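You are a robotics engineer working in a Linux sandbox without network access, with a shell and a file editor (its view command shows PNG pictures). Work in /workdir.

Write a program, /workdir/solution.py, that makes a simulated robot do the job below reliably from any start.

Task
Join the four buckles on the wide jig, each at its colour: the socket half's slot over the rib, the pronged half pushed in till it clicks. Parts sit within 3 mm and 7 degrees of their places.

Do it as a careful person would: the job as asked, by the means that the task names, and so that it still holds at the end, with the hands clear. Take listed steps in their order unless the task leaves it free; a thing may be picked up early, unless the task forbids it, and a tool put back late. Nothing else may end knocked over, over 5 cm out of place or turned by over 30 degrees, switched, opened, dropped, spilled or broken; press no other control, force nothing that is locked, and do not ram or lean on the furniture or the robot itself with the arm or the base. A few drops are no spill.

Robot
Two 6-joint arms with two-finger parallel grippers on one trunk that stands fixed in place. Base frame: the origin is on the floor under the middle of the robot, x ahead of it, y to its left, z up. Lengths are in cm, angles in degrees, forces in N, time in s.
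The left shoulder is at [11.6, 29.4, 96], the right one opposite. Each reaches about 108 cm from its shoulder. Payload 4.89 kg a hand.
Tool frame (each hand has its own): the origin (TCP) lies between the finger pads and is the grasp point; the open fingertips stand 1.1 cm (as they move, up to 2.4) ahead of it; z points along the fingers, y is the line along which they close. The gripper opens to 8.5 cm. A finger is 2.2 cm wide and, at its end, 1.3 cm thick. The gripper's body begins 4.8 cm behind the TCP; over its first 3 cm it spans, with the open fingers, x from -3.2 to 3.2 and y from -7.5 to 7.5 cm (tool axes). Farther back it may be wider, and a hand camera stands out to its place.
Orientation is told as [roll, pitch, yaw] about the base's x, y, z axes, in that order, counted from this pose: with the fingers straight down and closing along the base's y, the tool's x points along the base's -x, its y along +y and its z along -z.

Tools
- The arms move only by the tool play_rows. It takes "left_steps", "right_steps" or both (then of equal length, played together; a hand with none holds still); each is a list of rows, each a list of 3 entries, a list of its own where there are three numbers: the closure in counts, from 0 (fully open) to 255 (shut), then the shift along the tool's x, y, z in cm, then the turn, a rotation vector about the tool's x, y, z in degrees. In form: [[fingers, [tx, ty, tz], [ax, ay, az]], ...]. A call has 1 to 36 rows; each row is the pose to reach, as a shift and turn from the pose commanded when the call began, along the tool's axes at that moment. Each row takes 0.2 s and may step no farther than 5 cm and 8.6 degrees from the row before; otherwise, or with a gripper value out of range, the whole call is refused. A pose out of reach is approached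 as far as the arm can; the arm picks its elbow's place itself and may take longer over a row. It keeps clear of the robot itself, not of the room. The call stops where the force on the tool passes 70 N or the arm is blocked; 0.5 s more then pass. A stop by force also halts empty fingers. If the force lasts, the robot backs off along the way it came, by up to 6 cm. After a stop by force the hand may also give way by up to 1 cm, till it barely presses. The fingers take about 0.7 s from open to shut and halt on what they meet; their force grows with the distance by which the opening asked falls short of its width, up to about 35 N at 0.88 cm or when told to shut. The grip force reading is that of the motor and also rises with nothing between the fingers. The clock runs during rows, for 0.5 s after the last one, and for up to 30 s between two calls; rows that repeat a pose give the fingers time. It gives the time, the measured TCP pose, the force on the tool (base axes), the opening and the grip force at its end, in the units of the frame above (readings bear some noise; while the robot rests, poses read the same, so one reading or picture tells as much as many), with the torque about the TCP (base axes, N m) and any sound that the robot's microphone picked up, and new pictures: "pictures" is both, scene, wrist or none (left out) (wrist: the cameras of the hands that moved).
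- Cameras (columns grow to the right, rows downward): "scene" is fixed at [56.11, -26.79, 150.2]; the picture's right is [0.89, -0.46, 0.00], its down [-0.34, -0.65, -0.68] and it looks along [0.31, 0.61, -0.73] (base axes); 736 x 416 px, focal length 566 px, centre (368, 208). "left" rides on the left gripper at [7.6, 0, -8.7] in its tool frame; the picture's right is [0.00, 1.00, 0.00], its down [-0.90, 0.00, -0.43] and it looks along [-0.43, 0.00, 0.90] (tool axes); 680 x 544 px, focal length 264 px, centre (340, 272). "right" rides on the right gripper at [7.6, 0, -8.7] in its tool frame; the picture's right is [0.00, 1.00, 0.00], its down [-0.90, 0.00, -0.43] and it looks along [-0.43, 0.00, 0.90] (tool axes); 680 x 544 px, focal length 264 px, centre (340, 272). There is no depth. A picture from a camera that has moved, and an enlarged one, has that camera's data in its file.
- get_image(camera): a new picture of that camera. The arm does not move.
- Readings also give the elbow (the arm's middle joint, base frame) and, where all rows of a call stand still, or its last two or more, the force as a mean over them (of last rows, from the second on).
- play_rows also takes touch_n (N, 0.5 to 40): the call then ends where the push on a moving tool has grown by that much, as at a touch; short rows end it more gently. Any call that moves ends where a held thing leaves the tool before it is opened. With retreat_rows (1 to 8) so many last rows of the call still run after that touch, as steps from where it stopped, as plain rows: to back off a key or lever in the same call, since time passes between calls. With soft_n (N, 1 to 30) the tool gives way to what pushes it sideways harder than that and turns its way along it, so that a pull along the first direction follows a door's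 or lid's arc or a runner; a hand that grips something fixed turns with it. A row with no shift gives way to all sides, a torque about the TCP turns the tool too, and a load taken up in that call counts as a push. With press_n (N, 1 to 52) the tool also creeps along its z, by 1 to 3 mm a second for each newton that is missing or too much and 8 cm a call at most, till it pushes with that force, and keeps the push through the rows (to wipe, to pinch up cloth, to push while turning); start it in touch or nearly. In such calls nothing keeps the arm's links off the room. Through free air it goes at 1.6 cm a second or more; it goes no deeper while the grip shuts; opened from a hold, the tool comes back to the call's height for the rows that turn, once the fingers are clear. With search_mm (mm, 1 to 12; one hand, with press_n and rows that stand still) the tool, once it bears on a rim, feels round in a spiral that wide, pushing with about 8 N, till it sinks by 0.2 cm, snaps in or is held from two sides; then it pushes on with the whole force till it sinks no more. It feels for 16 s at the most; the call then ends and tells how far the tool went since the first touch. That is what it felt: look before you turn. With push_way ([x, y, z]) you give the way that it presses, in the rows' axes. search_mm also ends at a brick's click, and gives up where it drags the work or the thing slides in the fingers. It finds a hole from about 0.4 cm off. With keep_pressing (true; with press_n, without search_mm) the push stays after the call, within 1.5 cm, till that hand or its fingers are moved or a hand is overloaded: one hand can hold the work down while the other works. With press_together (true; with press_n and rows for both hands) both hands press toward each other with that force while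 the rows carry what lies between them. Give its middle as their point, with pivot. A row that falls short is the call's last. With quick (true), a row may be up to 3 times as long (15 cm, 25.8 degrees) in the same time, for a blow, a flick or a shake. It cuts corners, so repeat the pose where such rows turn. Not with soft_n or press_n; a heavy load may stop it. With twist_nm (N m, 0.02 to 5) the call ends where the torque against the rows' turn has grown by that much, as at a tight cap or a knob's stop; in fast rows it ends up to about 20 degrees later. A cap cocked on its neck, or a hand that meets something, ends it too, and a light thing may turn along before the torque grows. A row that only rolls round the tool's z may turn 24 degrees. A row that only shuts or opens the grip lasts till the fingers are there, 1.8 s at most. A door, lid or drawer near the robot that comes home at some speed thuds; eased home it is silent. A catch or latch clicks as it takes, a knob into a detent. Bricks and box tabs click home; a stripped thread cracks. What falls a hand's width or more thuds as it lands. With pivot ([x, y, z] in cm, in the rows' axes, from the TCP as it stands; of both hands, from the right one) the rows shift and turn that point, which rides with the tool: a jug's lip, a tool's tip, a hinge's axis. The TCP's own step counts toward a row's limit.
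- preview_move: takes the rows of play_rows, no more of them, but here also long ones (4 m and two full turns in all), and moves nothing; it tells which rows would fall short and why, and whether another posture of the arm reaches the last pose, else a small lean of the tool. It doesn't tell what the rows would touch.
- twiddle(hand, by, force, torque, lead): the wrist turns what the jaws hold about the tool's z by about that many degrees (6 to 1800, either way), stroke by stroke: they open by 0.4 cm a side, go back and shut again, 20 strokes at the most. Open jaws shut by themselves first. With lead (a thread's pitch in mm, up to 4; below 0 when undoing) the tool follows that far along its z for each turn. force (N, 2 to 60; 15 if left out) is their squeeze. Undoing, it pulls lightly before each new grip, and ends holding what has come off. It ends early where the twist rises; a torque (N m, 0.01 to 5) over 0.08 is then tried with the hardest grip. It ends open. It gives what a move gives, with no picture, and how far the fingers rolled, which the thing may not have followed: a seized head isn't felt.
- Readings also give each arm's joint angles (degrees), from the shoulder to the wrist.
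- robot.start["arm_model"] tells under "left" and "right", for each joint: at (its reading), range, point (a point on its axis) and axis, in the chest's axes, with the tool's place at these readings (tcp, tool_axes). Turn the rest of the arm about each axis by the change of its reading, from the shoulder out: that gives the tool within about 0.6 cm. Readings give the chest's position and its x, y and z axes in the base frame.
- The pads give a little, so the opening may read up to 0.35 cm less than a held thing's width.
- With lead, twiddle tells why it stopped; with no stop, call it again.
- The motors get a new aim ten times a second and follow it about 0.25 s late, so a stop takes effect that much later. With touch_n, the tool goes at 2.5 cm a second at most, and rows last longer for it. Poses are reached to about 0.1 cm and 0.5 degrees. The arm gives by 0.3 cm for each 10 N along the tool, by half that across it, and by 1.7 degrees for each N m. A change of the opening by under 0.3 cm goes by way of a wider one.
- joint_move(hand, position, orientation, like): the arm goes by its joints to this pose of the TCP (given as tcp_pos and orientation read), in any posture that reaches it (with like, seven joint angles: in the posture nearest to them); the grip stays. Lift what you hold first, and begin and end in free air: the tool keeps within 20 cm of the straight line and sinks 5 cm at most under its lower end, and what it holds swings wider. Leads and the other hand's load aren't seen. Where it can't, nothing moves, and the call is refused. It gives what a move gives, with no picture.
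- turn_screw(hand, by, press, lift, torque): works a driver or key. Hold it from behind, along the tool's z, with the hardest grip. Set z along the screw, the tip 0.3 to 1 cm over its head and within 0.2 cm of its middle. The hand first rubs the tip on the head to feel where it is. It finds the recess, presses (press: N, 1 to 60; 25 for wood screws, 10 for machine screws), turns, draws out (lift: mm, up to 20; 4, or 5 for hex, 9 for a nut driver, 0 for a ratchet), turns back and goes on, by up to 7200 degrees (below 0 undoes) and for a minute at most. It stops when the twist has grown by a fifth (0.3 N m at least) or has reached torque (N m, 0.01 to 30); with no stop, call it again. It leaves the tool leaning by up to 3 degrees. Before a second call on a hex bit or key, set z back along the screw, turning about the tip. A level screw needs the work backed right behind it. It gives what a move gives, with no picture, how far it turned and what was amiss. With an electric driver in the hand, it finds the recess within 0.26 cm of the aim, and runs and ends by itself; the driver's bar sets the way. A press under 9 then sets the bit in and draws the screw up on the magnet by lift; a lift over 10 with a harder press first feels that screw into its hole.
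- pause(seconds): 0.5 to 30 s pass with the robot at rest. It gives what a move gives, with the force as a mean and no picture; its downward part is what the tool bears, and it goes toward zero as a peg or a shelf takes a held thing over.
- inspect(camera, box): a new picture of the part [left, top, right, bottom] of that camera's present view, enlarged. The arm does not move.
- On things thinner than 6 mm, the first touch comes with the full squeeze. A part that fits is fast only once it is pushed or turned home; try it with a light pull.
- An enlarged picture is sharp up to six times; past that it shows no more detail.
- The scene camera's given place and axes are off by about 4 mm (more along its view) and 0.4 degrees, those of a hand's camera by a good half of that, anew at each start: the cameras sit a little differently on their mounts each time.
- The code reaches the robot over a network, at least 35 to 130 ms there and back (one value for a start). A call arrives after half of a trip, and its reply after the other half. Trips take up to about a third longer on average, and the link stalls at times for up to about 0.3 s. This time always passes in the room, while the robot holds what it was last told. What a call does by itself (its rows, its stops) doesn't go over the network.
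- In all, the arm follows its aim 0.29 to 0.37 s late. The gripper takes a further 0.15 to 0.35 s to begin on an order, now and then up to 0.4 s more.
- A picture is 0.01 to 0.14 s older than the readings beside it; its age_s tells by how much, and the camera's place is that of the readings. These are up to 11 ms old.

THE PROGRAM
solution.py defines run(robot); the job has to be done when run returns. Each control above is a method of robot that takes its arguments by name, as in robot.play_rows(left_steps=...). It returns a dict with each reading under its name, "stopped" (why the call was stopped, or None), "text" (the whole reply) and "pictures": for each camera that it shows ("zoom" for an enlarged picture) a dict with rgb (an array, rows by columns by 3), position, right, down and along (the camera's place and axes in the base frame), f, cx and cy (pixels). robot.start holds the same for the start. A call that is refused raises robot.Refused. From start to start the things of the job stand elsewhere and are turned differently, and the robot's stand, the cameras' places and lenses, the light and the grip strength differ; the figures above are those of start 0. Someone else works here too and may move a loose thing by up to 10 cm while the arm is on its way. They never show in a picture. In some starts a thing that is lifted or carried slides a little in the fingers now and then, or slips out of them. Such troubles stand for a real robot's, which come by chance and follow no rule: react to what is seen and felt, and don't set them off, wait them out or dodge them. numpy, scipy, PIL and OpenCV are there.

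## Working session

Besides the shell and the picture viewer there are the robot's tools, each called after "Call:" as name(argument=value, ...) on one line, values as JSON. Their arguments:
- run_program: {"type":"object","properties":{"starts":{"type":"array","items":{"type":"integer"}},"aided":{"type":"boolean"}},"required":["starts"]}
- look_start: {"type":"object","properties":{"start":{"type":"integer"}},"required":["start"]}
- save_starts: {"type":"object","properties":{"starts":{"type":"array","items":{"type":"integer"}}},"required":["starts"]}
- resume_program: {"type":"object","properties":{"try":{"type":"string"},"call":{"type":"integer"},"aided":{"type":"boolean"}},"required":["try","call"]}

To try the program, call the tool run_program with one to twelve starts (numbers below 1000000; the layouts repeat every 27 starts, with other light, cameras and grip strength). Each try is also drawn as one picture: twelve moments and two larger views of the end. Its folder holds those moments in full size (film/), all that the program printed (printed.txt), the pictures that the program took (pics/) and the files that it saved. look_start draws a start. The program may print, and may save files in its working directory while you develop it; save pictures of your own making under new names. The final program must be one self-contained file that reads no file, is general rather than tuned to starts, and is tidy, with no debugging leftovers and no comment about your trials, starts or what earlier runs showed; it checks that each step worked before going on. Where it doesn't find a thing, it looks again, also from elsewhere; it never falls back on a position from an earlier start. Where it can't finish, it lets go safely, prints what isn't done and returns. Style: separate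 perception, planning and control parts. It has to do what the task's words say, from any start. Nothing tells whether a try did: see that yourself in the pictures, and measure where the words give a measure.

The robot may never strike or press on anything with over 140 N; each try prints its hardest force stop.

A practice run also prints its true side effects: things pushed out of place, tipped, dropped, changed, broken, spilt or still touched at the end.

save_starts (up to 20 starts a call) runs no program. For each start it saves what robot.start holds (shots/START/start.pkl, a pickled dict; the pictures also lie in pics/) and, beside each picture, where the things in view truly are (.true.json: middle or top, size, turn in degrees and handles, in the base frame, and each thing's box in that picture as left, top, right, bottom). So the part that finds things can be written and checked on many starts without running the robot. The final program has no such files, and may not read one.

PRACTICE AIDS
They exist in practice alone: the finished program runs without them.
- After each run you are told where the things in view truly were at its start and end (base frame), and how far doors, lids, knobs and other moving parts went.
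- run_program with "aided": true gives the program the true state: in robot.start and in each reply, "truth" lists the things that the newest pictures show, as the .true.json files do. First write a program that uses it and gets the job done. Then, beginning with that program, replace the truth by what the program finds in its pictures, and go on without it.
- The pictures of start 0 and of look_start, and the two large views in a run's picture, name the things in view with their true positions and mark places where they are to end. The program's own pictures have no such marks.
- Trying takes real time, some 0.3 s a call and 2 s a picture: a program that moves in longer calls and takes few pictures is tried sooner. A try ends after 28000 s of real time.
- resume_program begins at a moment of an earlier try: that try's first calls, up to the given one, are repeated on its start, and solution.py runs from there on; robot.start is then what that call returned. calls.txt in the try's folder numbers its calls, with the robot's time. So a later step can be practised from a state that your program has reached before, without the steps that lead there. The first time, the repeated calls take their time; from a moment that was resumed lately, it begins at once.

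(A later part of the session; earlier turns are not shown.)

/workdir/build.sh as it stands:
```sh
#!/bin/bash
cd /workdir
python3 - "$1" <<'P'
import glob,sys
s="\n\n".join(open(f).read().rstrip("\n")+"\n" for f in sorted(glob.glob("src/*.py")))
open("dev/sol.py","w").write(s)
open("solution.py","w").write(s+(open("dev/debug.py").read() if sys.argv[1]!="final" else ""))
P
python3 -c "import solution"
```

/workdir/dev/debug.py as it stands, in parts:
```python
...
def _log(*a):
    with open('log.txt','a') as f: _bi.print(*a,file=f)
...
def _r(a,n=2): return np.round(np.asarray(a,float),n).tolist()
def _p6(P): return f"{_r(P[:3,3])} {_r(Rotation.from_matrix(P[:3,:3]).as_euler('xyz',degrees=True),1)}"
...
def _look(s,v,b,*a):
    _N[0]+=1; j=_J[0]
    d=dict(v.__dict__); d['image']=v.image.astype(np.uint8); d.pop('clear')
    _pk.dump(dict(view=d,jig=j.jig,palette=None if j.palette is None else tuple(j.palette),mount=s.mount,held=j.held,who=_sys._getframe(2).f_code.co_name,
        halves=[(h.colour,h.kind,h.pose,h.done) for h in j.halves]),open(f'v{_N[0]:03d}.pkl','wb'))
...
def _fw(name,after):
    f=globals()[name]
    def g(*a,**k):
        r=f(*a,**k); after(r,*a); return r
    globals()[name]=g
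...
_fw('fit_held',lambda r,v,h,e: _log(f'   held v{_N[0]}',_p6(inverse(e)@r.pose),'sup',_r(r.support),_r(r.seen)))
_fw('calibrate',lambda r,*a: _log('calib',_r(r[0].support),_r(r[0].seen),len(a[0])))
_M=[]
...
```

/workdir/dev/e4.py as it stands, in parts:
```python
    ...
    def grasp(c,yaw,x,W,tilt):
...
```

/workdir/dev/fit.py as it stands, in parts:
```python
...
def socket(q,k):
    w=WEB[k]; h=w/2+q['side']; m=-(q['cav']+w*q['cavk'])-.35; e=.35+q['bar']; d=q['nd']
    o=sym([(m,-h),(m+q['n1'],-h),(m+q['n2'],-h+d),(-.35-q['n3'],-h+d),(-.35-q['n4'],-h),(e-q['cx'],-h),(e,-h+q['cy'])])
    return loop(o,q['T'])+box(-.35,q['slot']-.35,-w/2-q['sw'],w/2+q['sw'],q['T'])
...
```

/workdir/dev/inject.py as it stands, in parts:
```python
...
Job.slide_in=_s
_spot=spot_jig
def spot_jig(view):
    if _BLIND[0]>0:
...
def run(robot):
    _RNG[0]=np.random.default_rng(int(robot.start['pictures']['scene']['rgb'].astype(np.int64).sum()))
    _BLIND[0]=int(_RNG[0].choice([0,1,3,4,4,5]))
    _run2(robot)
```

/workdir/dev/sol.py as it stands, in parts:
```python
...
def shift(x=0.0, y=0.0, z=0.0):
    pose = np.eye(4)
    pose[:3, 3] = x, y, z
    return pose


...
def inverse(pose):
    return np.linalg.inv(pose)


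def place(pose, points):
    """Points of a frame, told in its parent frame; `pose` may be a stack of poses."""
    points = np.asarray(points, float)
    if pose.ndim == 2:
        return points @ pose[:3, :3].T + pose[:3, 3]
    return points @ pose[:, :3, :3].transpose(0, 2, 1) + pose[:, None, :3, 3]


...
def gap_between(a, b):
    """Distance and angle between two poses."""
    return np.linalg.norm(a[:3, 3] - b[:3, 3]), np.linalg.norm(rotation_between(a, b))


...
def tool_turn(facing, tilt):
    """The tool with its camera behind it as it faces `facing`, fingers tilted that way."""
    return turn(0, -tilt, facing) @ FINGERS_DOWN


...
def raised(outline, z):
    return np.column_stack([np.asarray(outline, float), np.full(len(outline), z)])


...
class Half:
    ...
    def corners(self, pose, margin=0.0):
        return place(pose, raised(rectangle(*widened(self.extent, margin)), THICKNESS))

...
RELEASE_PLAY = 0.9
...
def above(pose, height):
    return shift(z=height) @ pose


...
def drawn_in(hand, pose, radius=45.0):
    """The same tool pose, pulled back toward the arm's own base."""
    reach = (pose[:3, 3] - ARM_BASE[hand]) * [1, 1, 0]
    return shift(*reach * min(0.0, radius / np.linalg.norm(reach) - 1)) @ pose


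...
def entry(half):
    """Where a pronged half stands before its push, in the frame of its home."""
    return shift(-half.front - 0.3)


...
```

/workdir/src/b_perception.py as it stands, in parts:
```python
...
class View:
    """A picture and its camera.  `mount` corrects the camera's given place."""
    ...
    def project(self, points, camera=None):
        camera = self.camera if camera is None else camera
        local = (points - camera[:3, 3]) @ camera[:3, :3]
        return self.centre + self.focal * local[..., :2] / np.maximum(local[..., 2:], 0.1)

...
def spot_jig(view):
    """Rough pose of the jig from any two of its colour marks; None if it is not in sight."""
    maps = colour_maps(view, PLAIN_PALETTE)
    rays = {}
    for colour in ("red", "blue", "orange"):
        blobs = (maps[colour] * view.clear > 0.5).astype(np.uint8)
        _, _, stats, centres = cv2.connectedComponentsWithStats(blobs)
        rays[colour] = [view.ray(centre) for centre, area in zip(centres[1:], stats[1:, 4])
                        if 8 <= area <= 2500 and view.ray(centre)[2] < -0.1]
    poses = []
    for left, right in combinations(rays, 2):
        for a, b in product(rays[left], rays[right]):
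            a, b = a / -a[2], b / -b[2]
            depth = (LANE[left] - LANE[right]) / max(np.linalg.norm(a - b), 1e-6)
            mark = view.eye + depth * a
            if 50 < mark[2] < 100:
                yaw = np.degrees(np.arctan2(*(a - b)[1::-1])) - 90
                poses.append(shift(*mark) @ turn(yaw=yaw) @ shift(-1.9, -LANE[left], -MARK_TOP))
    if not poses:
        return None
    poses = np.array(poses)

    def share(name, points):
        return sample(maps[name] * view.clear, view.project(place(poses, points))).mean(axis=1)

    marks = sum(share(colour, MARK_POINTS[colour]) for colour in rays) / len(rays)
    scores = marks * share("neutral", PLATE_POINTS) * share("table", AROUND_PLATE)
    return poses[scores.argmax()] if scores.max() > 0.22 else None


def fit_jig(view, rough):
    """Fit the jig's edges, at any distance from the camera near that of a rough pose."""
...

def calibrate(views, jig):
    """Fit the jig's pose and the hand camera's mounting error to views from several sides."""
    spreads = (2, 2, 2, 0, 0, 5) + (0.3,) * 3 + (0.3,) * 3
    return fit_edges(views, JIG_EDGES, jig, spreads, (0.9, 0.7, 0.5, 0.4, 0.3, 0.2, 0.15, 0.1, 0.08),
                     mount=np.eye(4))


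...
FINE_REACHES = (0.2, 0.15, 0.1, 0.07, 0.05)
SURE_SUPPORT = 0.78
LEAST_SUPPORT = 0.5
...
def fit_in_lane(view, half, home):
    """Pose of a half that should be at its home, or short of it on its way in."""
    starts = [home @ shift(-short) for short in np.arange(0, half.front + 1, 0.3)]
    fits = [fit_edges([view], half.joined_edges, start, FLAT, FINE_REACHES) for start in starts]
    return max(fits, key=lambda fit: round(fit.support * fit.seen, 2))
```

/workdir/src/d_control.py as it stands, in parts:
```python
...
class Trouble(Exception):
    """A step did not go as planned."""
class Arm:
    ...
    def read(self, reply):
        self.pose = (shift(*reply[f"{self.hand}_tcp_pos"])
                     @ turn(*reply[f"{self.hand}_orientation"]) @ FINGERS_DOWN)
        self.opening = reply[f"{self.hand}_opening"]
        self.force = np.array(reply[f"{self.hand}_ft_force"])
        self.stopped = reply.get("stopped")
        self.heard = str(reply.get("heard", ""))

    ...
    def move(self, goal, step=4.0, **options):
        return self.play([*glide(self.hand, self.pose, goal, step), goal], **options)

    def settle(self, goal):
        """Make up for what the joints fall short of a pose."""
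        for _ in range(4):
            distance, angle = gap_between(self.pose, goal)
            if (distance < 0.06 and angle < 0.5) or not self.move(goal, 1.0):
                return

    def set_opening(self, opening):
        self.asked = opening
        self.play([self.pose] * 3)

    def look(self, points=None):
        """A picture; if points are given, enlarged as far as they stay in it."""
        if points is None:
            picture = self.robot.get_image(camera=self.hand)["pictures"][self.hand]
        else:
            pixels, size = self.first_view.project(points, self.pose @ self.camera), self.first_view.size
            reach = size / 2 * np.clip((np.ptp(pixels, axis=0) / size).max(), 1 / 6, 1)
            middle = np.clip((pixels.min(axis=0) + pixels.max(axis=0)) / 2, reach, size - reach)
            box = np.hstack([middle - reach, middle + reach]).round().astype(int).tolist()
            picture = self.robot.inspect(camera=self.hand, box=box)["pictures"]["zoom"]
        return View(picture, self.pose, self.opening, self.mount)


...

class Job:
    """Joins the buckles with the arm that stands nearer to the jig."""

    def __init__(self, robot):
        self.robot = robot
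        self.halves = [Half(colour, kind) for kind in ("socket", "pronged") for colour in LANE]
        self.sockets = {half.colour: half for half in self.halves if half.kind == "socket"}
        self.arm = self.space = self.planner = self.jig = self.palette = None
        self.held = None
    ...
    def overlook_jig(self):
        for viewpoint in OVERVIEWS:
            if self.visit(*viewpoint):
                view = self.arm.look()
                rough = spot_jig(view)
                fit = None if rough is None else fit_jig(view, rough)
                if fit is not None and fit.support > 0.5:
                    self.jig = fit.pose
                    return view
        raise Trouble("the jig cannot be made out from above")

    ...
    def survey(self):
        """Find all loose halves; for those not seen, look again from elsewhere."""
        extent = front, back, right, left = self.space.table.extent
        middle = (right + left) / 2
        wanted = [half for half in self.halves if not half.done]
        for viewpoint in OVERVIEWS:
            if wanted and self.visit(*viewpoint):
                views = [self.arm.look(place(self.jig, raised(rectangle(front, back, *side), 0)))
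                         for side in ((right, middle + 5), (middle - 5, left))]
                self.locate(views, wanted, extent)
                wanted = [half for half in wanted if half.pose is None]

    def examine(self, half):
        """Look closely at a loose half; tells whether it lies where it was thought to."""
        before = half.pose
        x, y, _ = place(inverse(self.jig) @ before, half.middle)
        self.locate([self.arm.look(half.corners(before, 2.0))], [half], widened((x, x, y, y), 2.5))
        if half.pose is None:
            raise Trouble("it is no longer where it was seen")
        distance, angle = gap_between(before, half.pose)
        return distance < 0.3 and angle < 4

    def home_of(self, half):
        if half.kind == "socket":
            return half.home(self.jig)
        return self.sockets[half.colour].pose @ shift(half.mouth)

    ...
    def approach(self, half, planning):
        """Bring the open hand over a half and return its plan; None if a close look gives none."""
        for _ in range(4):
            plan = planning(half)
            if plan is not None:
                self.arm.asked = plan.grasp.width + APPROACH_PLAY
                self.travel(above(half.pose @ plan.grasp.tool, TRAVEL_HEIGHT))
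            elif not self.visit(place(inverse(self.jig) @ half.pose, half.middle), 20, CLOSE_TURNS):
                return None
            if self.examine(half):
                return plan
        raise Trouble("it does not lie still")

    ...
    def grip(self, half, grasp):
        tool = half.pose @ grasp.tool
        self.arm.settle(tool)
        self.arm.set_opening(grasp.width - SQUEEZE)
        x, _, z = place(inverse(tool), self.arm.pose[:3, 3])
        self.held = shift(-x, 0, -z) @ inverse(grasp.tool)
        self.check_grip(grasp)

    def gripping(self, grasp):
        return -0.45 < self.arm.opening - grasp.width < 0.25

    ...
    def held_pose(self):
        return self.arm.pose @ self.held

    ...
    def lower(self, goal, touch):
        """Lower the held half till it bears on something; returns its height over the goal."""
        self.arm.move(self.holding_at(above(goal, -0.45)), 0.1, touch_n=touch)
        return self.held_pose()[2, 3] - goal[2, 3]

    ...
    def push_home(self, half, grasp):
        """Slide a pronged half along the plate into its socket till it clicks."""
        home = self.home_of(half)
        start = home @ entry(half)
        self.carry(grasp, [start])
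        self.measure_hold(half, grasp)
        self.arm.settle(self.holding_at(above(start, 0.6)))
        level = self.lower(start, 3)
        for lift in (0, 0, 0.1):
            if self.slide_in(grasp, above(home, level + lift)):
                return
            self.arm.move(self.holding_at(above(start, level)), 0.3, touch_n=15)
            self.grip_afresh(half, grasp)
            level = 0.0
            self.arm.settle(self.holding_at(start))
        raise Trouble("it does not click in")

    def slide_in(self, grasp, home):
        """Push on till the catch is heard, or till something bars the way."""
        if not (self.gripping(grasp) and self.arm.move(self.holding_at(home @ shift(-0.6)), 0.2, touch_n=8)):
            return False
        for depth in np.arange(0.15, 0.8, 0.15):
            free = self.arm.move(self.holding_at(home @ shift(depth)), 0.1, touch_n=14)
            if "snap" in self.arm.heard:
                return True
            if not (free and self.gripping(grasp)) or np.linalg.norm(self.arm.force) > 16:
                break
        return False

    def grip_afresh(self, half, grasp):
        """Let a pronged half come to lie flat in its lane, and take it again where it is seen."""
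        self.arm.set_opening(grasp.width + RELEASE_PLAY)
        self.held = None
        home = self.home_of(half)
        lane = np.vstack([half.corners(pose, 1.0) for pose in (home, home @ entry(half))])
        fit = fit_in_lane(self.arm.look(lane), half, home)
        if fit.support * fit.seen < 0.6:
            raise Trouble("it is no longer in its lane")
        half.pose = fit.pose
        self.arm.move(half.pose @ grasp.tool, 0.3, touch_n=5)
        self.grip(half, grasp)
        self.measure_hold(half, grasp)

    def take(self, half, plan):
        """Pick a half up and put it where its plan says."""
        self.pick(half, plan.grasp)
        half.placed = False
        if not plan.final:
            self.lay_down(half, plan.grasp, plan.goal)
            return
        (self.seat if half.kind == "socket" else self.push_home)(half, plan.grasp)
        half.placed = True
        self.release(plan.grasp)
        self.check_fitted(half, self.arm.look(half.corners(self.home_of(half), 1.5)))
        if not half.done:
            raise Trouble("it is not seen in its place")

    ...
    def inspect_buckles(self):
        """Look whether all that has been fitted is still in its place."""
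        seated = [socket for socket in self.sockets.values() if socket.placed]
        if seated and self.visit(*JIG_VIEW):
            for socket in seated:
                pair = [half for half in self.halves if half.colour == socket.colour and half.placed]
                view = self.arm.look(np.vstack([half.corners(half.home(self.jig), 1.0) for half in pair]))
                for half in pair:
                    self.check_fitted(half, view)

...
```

```bash
cd /workdir && cat runs/01[0134]_*/log.txt runs/01[01]_*/printed.txt 2>/dev/null | grep -c "slide True"; for f in runs/014_*/log.txt; do echo $f $(grep -o "slide True\|slide False\|INJECT left\|INJECT aborted" $f | tr '\n' ',' | sed 's/slide //g'); done; grep -n -A8 "INJECT left" runs/014_start{29,30,32,34}/log.txt | cut -c1-200 | head -50
```

```text
155
runs/014_start27/log.txt
runs/014_start28/log.txt True,True,True,INJECT aborted,True,
runs/014_start29/log.txt True,INJECT left,True,True,True,
runs/014_start30/log.txt True,INJECT left,True,True,True,
runs/014_start31/log.txt True,INJECT aborted,False,False,True,True,True,
runs/014_start32/log.txt True,INJECT left,True,True,True,
runs/014_start33/log.txt True,True,True,True,
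runs/014_start34/log.txt True,True,INJECT aborted,True,True,
runs/014_start36/log.txt True,True,True,True,
runs/014_start37/log.txt INJECT left,True,True,True,True,
runs/014_start38/log.txt True,True,True,INJECT aborted,True,
runs/014_start40/log.txt INJECT aborted,True,True,True,True,
runs/014_start29/log.txt:144:INJECT left inserted
runs/014_start29/log.txt-145-   held v49 [0.01, 0.0, -0.02] [0.0, 0.0, -0.0] sup 0.98 0.87
runs/014_start29/log.txt-146-     t=544.8 stop=None heard=snap F=[-5.9, 4.8, 2.7]
runs/014_start29/log.txt-147-   slide True [0.09, 0.06, -0.02] [0.0, 0.1, -0.2] F [-7.6, -0.8, 2.7]
runs/014_start29/log.txt-148-   check v50 blue pronged half True [0.05, 0.05, 0.0] [0.0, 0.0, -0.2] sup 1.0 1.0
runs/014_start29/log.txt-149-   examine v51 black pronged half [-20.7, 22.88, 0.0] [0.0, 0.0, 29.1] moved [-0.0, -0.0, 0.0] [0.0, 0.0, -0.1]
runs/014_start29/log.txt-150-t=557.3 == black pronged half 180/-20/c0.0 final
runs/014_start29/log.txt-151-   picked op 4.66 off [-0.01, -0.0, 0.08]
runs/014_start29/log.txt-152-   held v52 [-0.05, -0.04, -0.03] [0.1, 1.1, -0.0] sup 0.99 0.9
--
runs/014_start30/log.txt:118:INJECT left inserted
runs/014_start30/log.txt-119-   held v46 [0.01, -0.03, -0.01] [0.0, -0.1, 0.3] sup 1.0 0.89
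runs/014_start30/log.txt-120-     t=430.2 stop=None heard=snap F=[-16.0, 1.4, 2.4]
runs/014_start30/log.txt-121-   slide True [0.08, 0.07, -0.01] [0.1, 0.4, -0.2] F [-16.0, 1.4, 2.4]
runs/014_start30/log.txt-122-   check v47 blue pronged half True [0.03, 0.05, 0.0] [0.0, 0.0, -0.0] sup 1.0 1.0
runs/014_start30/log.txt-123-   examine v48 black pronged half [-28.83, 13.66, 0.0] [0.0, 0.0, 10.4] moved [0.03, 0.02, 0.0] [0.0, 0.0, -0.1]
runs/014_start30/log.txt-124-t=436.8 == black pronged half 0/25/c0.9 final
runs/014_start30/log.txt-125-   picked op 4.69 off [-0.05, 0.0, 0.04]
runs/014_start30/log.txt-126-   held v49 [0.04, -0.07, 0.01] [-0.2, -0.1, 0.1] sup 0.98 0.87
--
runs/014_start32/log.txt:139:INJECT left inserted
runs/014_start32/log.txt-140-   held v55 [-0.02, -0.05, -0.13] [-0.1, 0.8, -0.2] sup 0.93 0.88
runs/014_start32/log.txt-141-     t=513.1 stop=None heard=snap F=[-5.5, 4.8, 0.7]
runs/014_start32/log.txt-142-   slide True [-0.06, 0.0, -0.07] [-0.4, 0.6, -0.1] F [-7.3, -0.5, 0.7]
runs/014_start32/log.txt-143-   check v56 blue pronged half True [-0.03, 0.05, 0.0] [0.0, 0.0, -0.0] sup 0.87 1.0
runs/014_start32/log.txt-144-   examine v57 black pronged half [-29.55, 11.77, 0.0] [0.0, 0.0, 16.3] moved [0.01, 0.08, 0.0] [0.0, 0.0, 0.1]
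runs/014_start32/log.txt-145-t=524.2 == black pronged half 0/-20/c0.0 final
runs/014_start32/log.txt-146-   picked op 4.68 off [-0.01, 0.0, 0.01]
runs/014_start32/log.txt-147-   held v58 [0.02, 0.02, -0.06] [-0.0, 0.5, 0.0] sup 0.98 0.89
```

```bash
cd /workdir && cp -r src dev/src_ctx3 && python3 - <<'P'
import re
p='src/b_perception.py'; s=open(p).read()
s=s.replace("""    return poses[scores.argmax()] if scores.max() > 0.22 else None
""","""    return poses[scores.argmax()] if scores.max() > 0.12 else None
""")
s=s.replace('''def calibrate(views, jig):''','''def find_jig(view):
    """Pose of the jig; None unless both its colours and its edges show plainly."""
    rough = spot_jig(view)
    fit = None if rough is None else fit_jig(view, rough)
    return fit.pose if fit is not None and fit.support * fit.seen > 0.55 else None


def calibrate(views, jig):''')
s=s.replace('"""Rough pose of the jig from any two of its colour marks; None if it is not in sight."""','"""The likeliest pose of the jig, going by any two of its colour marks; None if there is none."""')
s=s.replace("SURE_SUPPORT = 0.78","SURE_SUPPORT = 0.88")
open(p,'w').write(s)

p='src/d_control.py'; s=open(p).read()
old=s[s.index("    def look(self, points=None):"):s.index("class Job:")]
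new='''    def look(self, box=None):
        """A picture, or an enlarged one of a box (left, top, right, bottom) in it."""
        if box is None:
            picture = self.robot.get_image(camera=self.hand)["pictures"][self.hand]
        else:
            picture = self.robot.inspect(camera=self.hand, box=[round(edge) for edge in box])["pictures"]["zoom"]
        return View(picture, self.pose, self.opening, self.mount)

    def look_at(self, points):
        """A picture enlarged as far as these points stay in it."""
        pixels, size = self.first_view.project(points, self.pose @ self.camera), self.first_view.size
        reach = size / 2 * np.clip((np.ptp(pixels, axis=0) / size).max(), 1 / 6, 1)
        middle = np.clip((pixels.min(axis=0) + pixels.max(axis=0)) / 2, reach, size - reach)
        return self.look(np.hstack([middle - reach, middle + reach]))


def search_jig(robot, arms):
    """Rough pose of the jig: from the first pictures, else with the arms out of the way."""
    def views():
        yield View(robot.start["pictures"]["scene"])
        yield from (arm.first_view for arm in arms)
        for arm in arms:
            arm.move(drawn_in(arm.hand, arm.pose))
        yield View(robot.get_image(camera="scene")["pictures"]["scene"])
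        for facing, arm in product((0, -30, 30, -60, 60), arms):
            arm.move(shift(*arm.pose[:3, 3]) @ tool_turn(facing, 35))
            yield arm.look()
            yield arm.look(np.outer((0.25, 0.75), arm.first_view.size).ravel())

    for view in views():
        jig = find_jig(view)
        if jig is not None:
            return jig
    raise Trouble("the jig is not in sight")


'''
s=s.replace(old,new)
s=s.replace('''                rough = spot_jig(view)
                fit = None if rough is None else fit_jig(view, rough)
                if fit is not None and fit.support > 0.5:
                    self.jig = fit.pose
                    return view
''','''                jig = find_jig(view)
                if jig is not None:
                    self.jig = jig
                    return view
''')
s=s.replace("self.arm.look(place(self.jig, raised(","self.arm.look_at(place(self.jig, raised(")
s=s.replace("self.arm.look(half.corners(","self.arm.look_at(half.corners(")
s=s.replace("self.arm.look(np.vstack(","self.arm.look_at(np.vstack(")
s=s.replace("self.arm.look(lane)","self.arm.look_at(lane)")
s=s.replace('''        """Look closely at a loose half; tells whether it lies where it was thought to."""''','''        """Look closely at a loose half; returns how far and how much turned it is from its last sighting."""''')
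s=s.replace('''        distance, angle = gap_between(before, half.pose)
        return distance < 0.3 and angle < 4
''','''        return gap_between(before, half.pose)
''')
s=s.replace('''        for _ in range(4):
            plan = planning(half)''','''        for leeway in (1, 1, 2, 3):
            plan = planning(half)''')
s=s.replace('''            if self.examine(half):
                return plan
''','''            distance, angle = self.examine(half)
            if distance < 0.3 * leeway and angle < 4 * leeway:
                return plan
''')
old=s[s.index("        level = self.lower(start, 3)\n"):s.index("    def slide_in(")]
new='''        level = self.lower(start, 3)
        if not self.slide_in(grasp, above(home, level)):
            self.draw_out(half, grasp)
            raise Trouble("it does not click in")

'''
s=s.replace(old,new)
old=s[s.index("    def grip_afresh("):s.index("    def take(")]
new='''    def draw_out(self, half, grasp):
        """Draw a pronged half back along its lane till it is free of its socket."""
        if not self.gripping(grasp):
            self.grip_in_lane(half, grasp)
        start = self.home_of(half) @ entry(half)
        depth = place(inverse(start), self.held_pose()[:3, 3])[0]
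        self.arm.move(shift(*-depth * start[:3, 0]) @ self.arm.pose, 0.3, touch_n=25)

    def grip_in_lane(self, half, grasp):
        """Take hold again of a pronged half that has left the fingers on its way in."""
        self.arm.set_opening(grasp.width + RELEASE_PLAY)
        self.held = None
        home = self.home_of(half)
        lane = np.vstack([half.corners(pose, 1.0) for pose in (home, home @ entry(half))])
        fit = fit_in_lane(self.arm.look_at(lane), half, home)
        if fit.support * fit.seen < 0.6:
            raise Trouble("it is no longer in its lane")
        half.pose = fit.pose
        self.arm.move(half.pose @ grasp.tool, 0.3, touch_n=5)
        self.grip(half, grasp)

'''
s=s.replace(old,new)
open(p,'w').write(s)

p='dev/debug.py'; s=open(p).read()
s=s.replace("who=_sys._getframe(2).f_code.co_name,","who=_sys._getframe(2).f_code.co_name if _sys._getframe(2).f_code.co_name!='look_at' else _sys._getframe(3).f_code.co_name,")
s=s.replace("_fw('calibrate'","_fw('fit_jig',lambda r,*a: _log(f'fit_jig v{_N[0]}',_p6(r.pose),_r(r.support),_r(r.seen)))\n_fw('calibrate'")
open(p,'w').write(s)
p='dev/inject.py'; s=open(p).read()
s=s.replace("_spot=spot_jig\ndef spot_jig(view):","_spot=find_jig\ndef find_jig(view):")
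s=s.replace("choice([0,1,3,4,4,5])","choice([0,1,3,4,4,4])")
open(p,'w').write(s)
P
./build.sh dev && grep -n "\.look(" src/d_control.py; awk 'length>110{print FILENAME": "FNR": "length}' src/*.py; cat dev/t13.py
```

```text
85:        return self.look(np.hstack([middle - reach, middle + reach]))
98:            yield arm.look()
99:            yield arm.look(np.outer((0.25, 0.75), arm.first_view.size).ravel())
158:        views = [overview] + [self.arm.look() for viewpoint in CALIBRATION_VIEWS if self.visit(*viewpoint)]
168:                view = self.arm.look()
src/d_control.py: 77: 113
import os
os.environ['OMP_NUM_THREADS']='1'; os.environ['OPENBLAS_NUM_THREADS']='1'
from lv import *
import time,sys
from multiprocessing import Pool
T=Table((-35,4.8,-38,30),None)
def job(run):
    out=[]; ds=[load(run,n) for n in range(1,len(glob.glob(run+'/v*.pkl'))+1)]
    for n,d in enumerate(ds[:-1]):
        nxt=ds[n+1]
        if d['who']=='examine':
            ch=[k for k,h in d['H'].items() if h.pose is not None and nxt['H'][k].pose is not None and not np.allclose(h.pose,nxt['H'][k].pose)]
            items=[(k,nxt['H'][k].pose) for k in ch]
        elif d['who']=='survey' and n<7:
            e=next(x for x in ds[n:] if x['who']=='examine')
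            items=[(k,h.pose) for k,h in e['H'].items() if h.pose is not None]
        else: continue
        v=d['v']; maps=colour_maps(v,d['palette']); jig=d['jig']
        for k,pose in items:
            h=d['H'][k]
            px=v.project(h.corners(pose))
            if (px<5).any() or (px>v.size-5).any(): continue
            x,y,_=place(inverse(jig)@pose,h.middle)
            ext=widened((x,x,y,y),2.5) if d['who']=='examine' else T.extent
            t=time.time(); ms=match_silhouette(v,maps,h,jig,T,ext); t=time.time()-t
            good=[];bad=[]
            for m in ms:
                f=fit_level(m,jig); dist,ang=gap_between(f.pose,pose)
                (good if dist<0.35 and ang<4 else bad).append((m.score,f.support,f.seen))
            mer=lambda r:r[0]+r[1]*r[2]
            out.append((os.path.basename(run),n+1,d['who'],k,max(good,key=mer,default=(0,0,0)),max(bad,key=mer,default=(0,0,0)),t,lean_of(pose)))
    return out
if __name__=='__main__':
    R=sum(Pool(2).map(job,sorted(glob.glob('/workdir/runs/01[01]_*'))),[])
    pickle.dump(R,open('t13.pkl','wb'))
    for who in('survey','examine'):
        for k in sorted({r[3] for r in R}):
            S=[r for r in R if r[2]==who and r[3]==k and r[7]<1]
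            g=np.array([r[4] for r in S]); b=np.array([r[5] for r in S])
            print(who,k,len(S),'good min',g.min(0).round(2),'med',np.median(g,0).round(2),'bad max',b.max(0).round(2),'badmerit',(b[:,0]+b[:,1]*b[:,2]).max().round(2),'t',round(np.mean([r[6] for r in S]),2))
    for r in R:
        if r[4][0]+r[4][1]*r[4][2]<1.55 or r[7]>1: print(r[:4],np.round(r[4],2),np.round(r[5],2),round(r[7]))
```

```bash
cd /workdir && python3 - <<'P'
p='src/d_control.py'; s=open(p).read()
s=s.replace('''            picture = self.robot.inspect(camera=self.hand, box=[round(edge) for edge in box])["pictures"]["zoom"]
''','''            box = np.round(box).astype(int).tolist()
            picture = self.robot.inspect(camera=self.hand, box=box)["pictures"]["zoom"]
''')
s=s.replace('"""Look closely at a loose half; returns how far and how much turned it is from its last sighting."""','"""Look closely at a loose half; returns its distance and angle from where it was last seen."""')
open(p,'w').write(s)
P
./build.sh dev && cat dev/inject.py >> solution.py && python3 -c "import solution"
```

```text
(no output)
```

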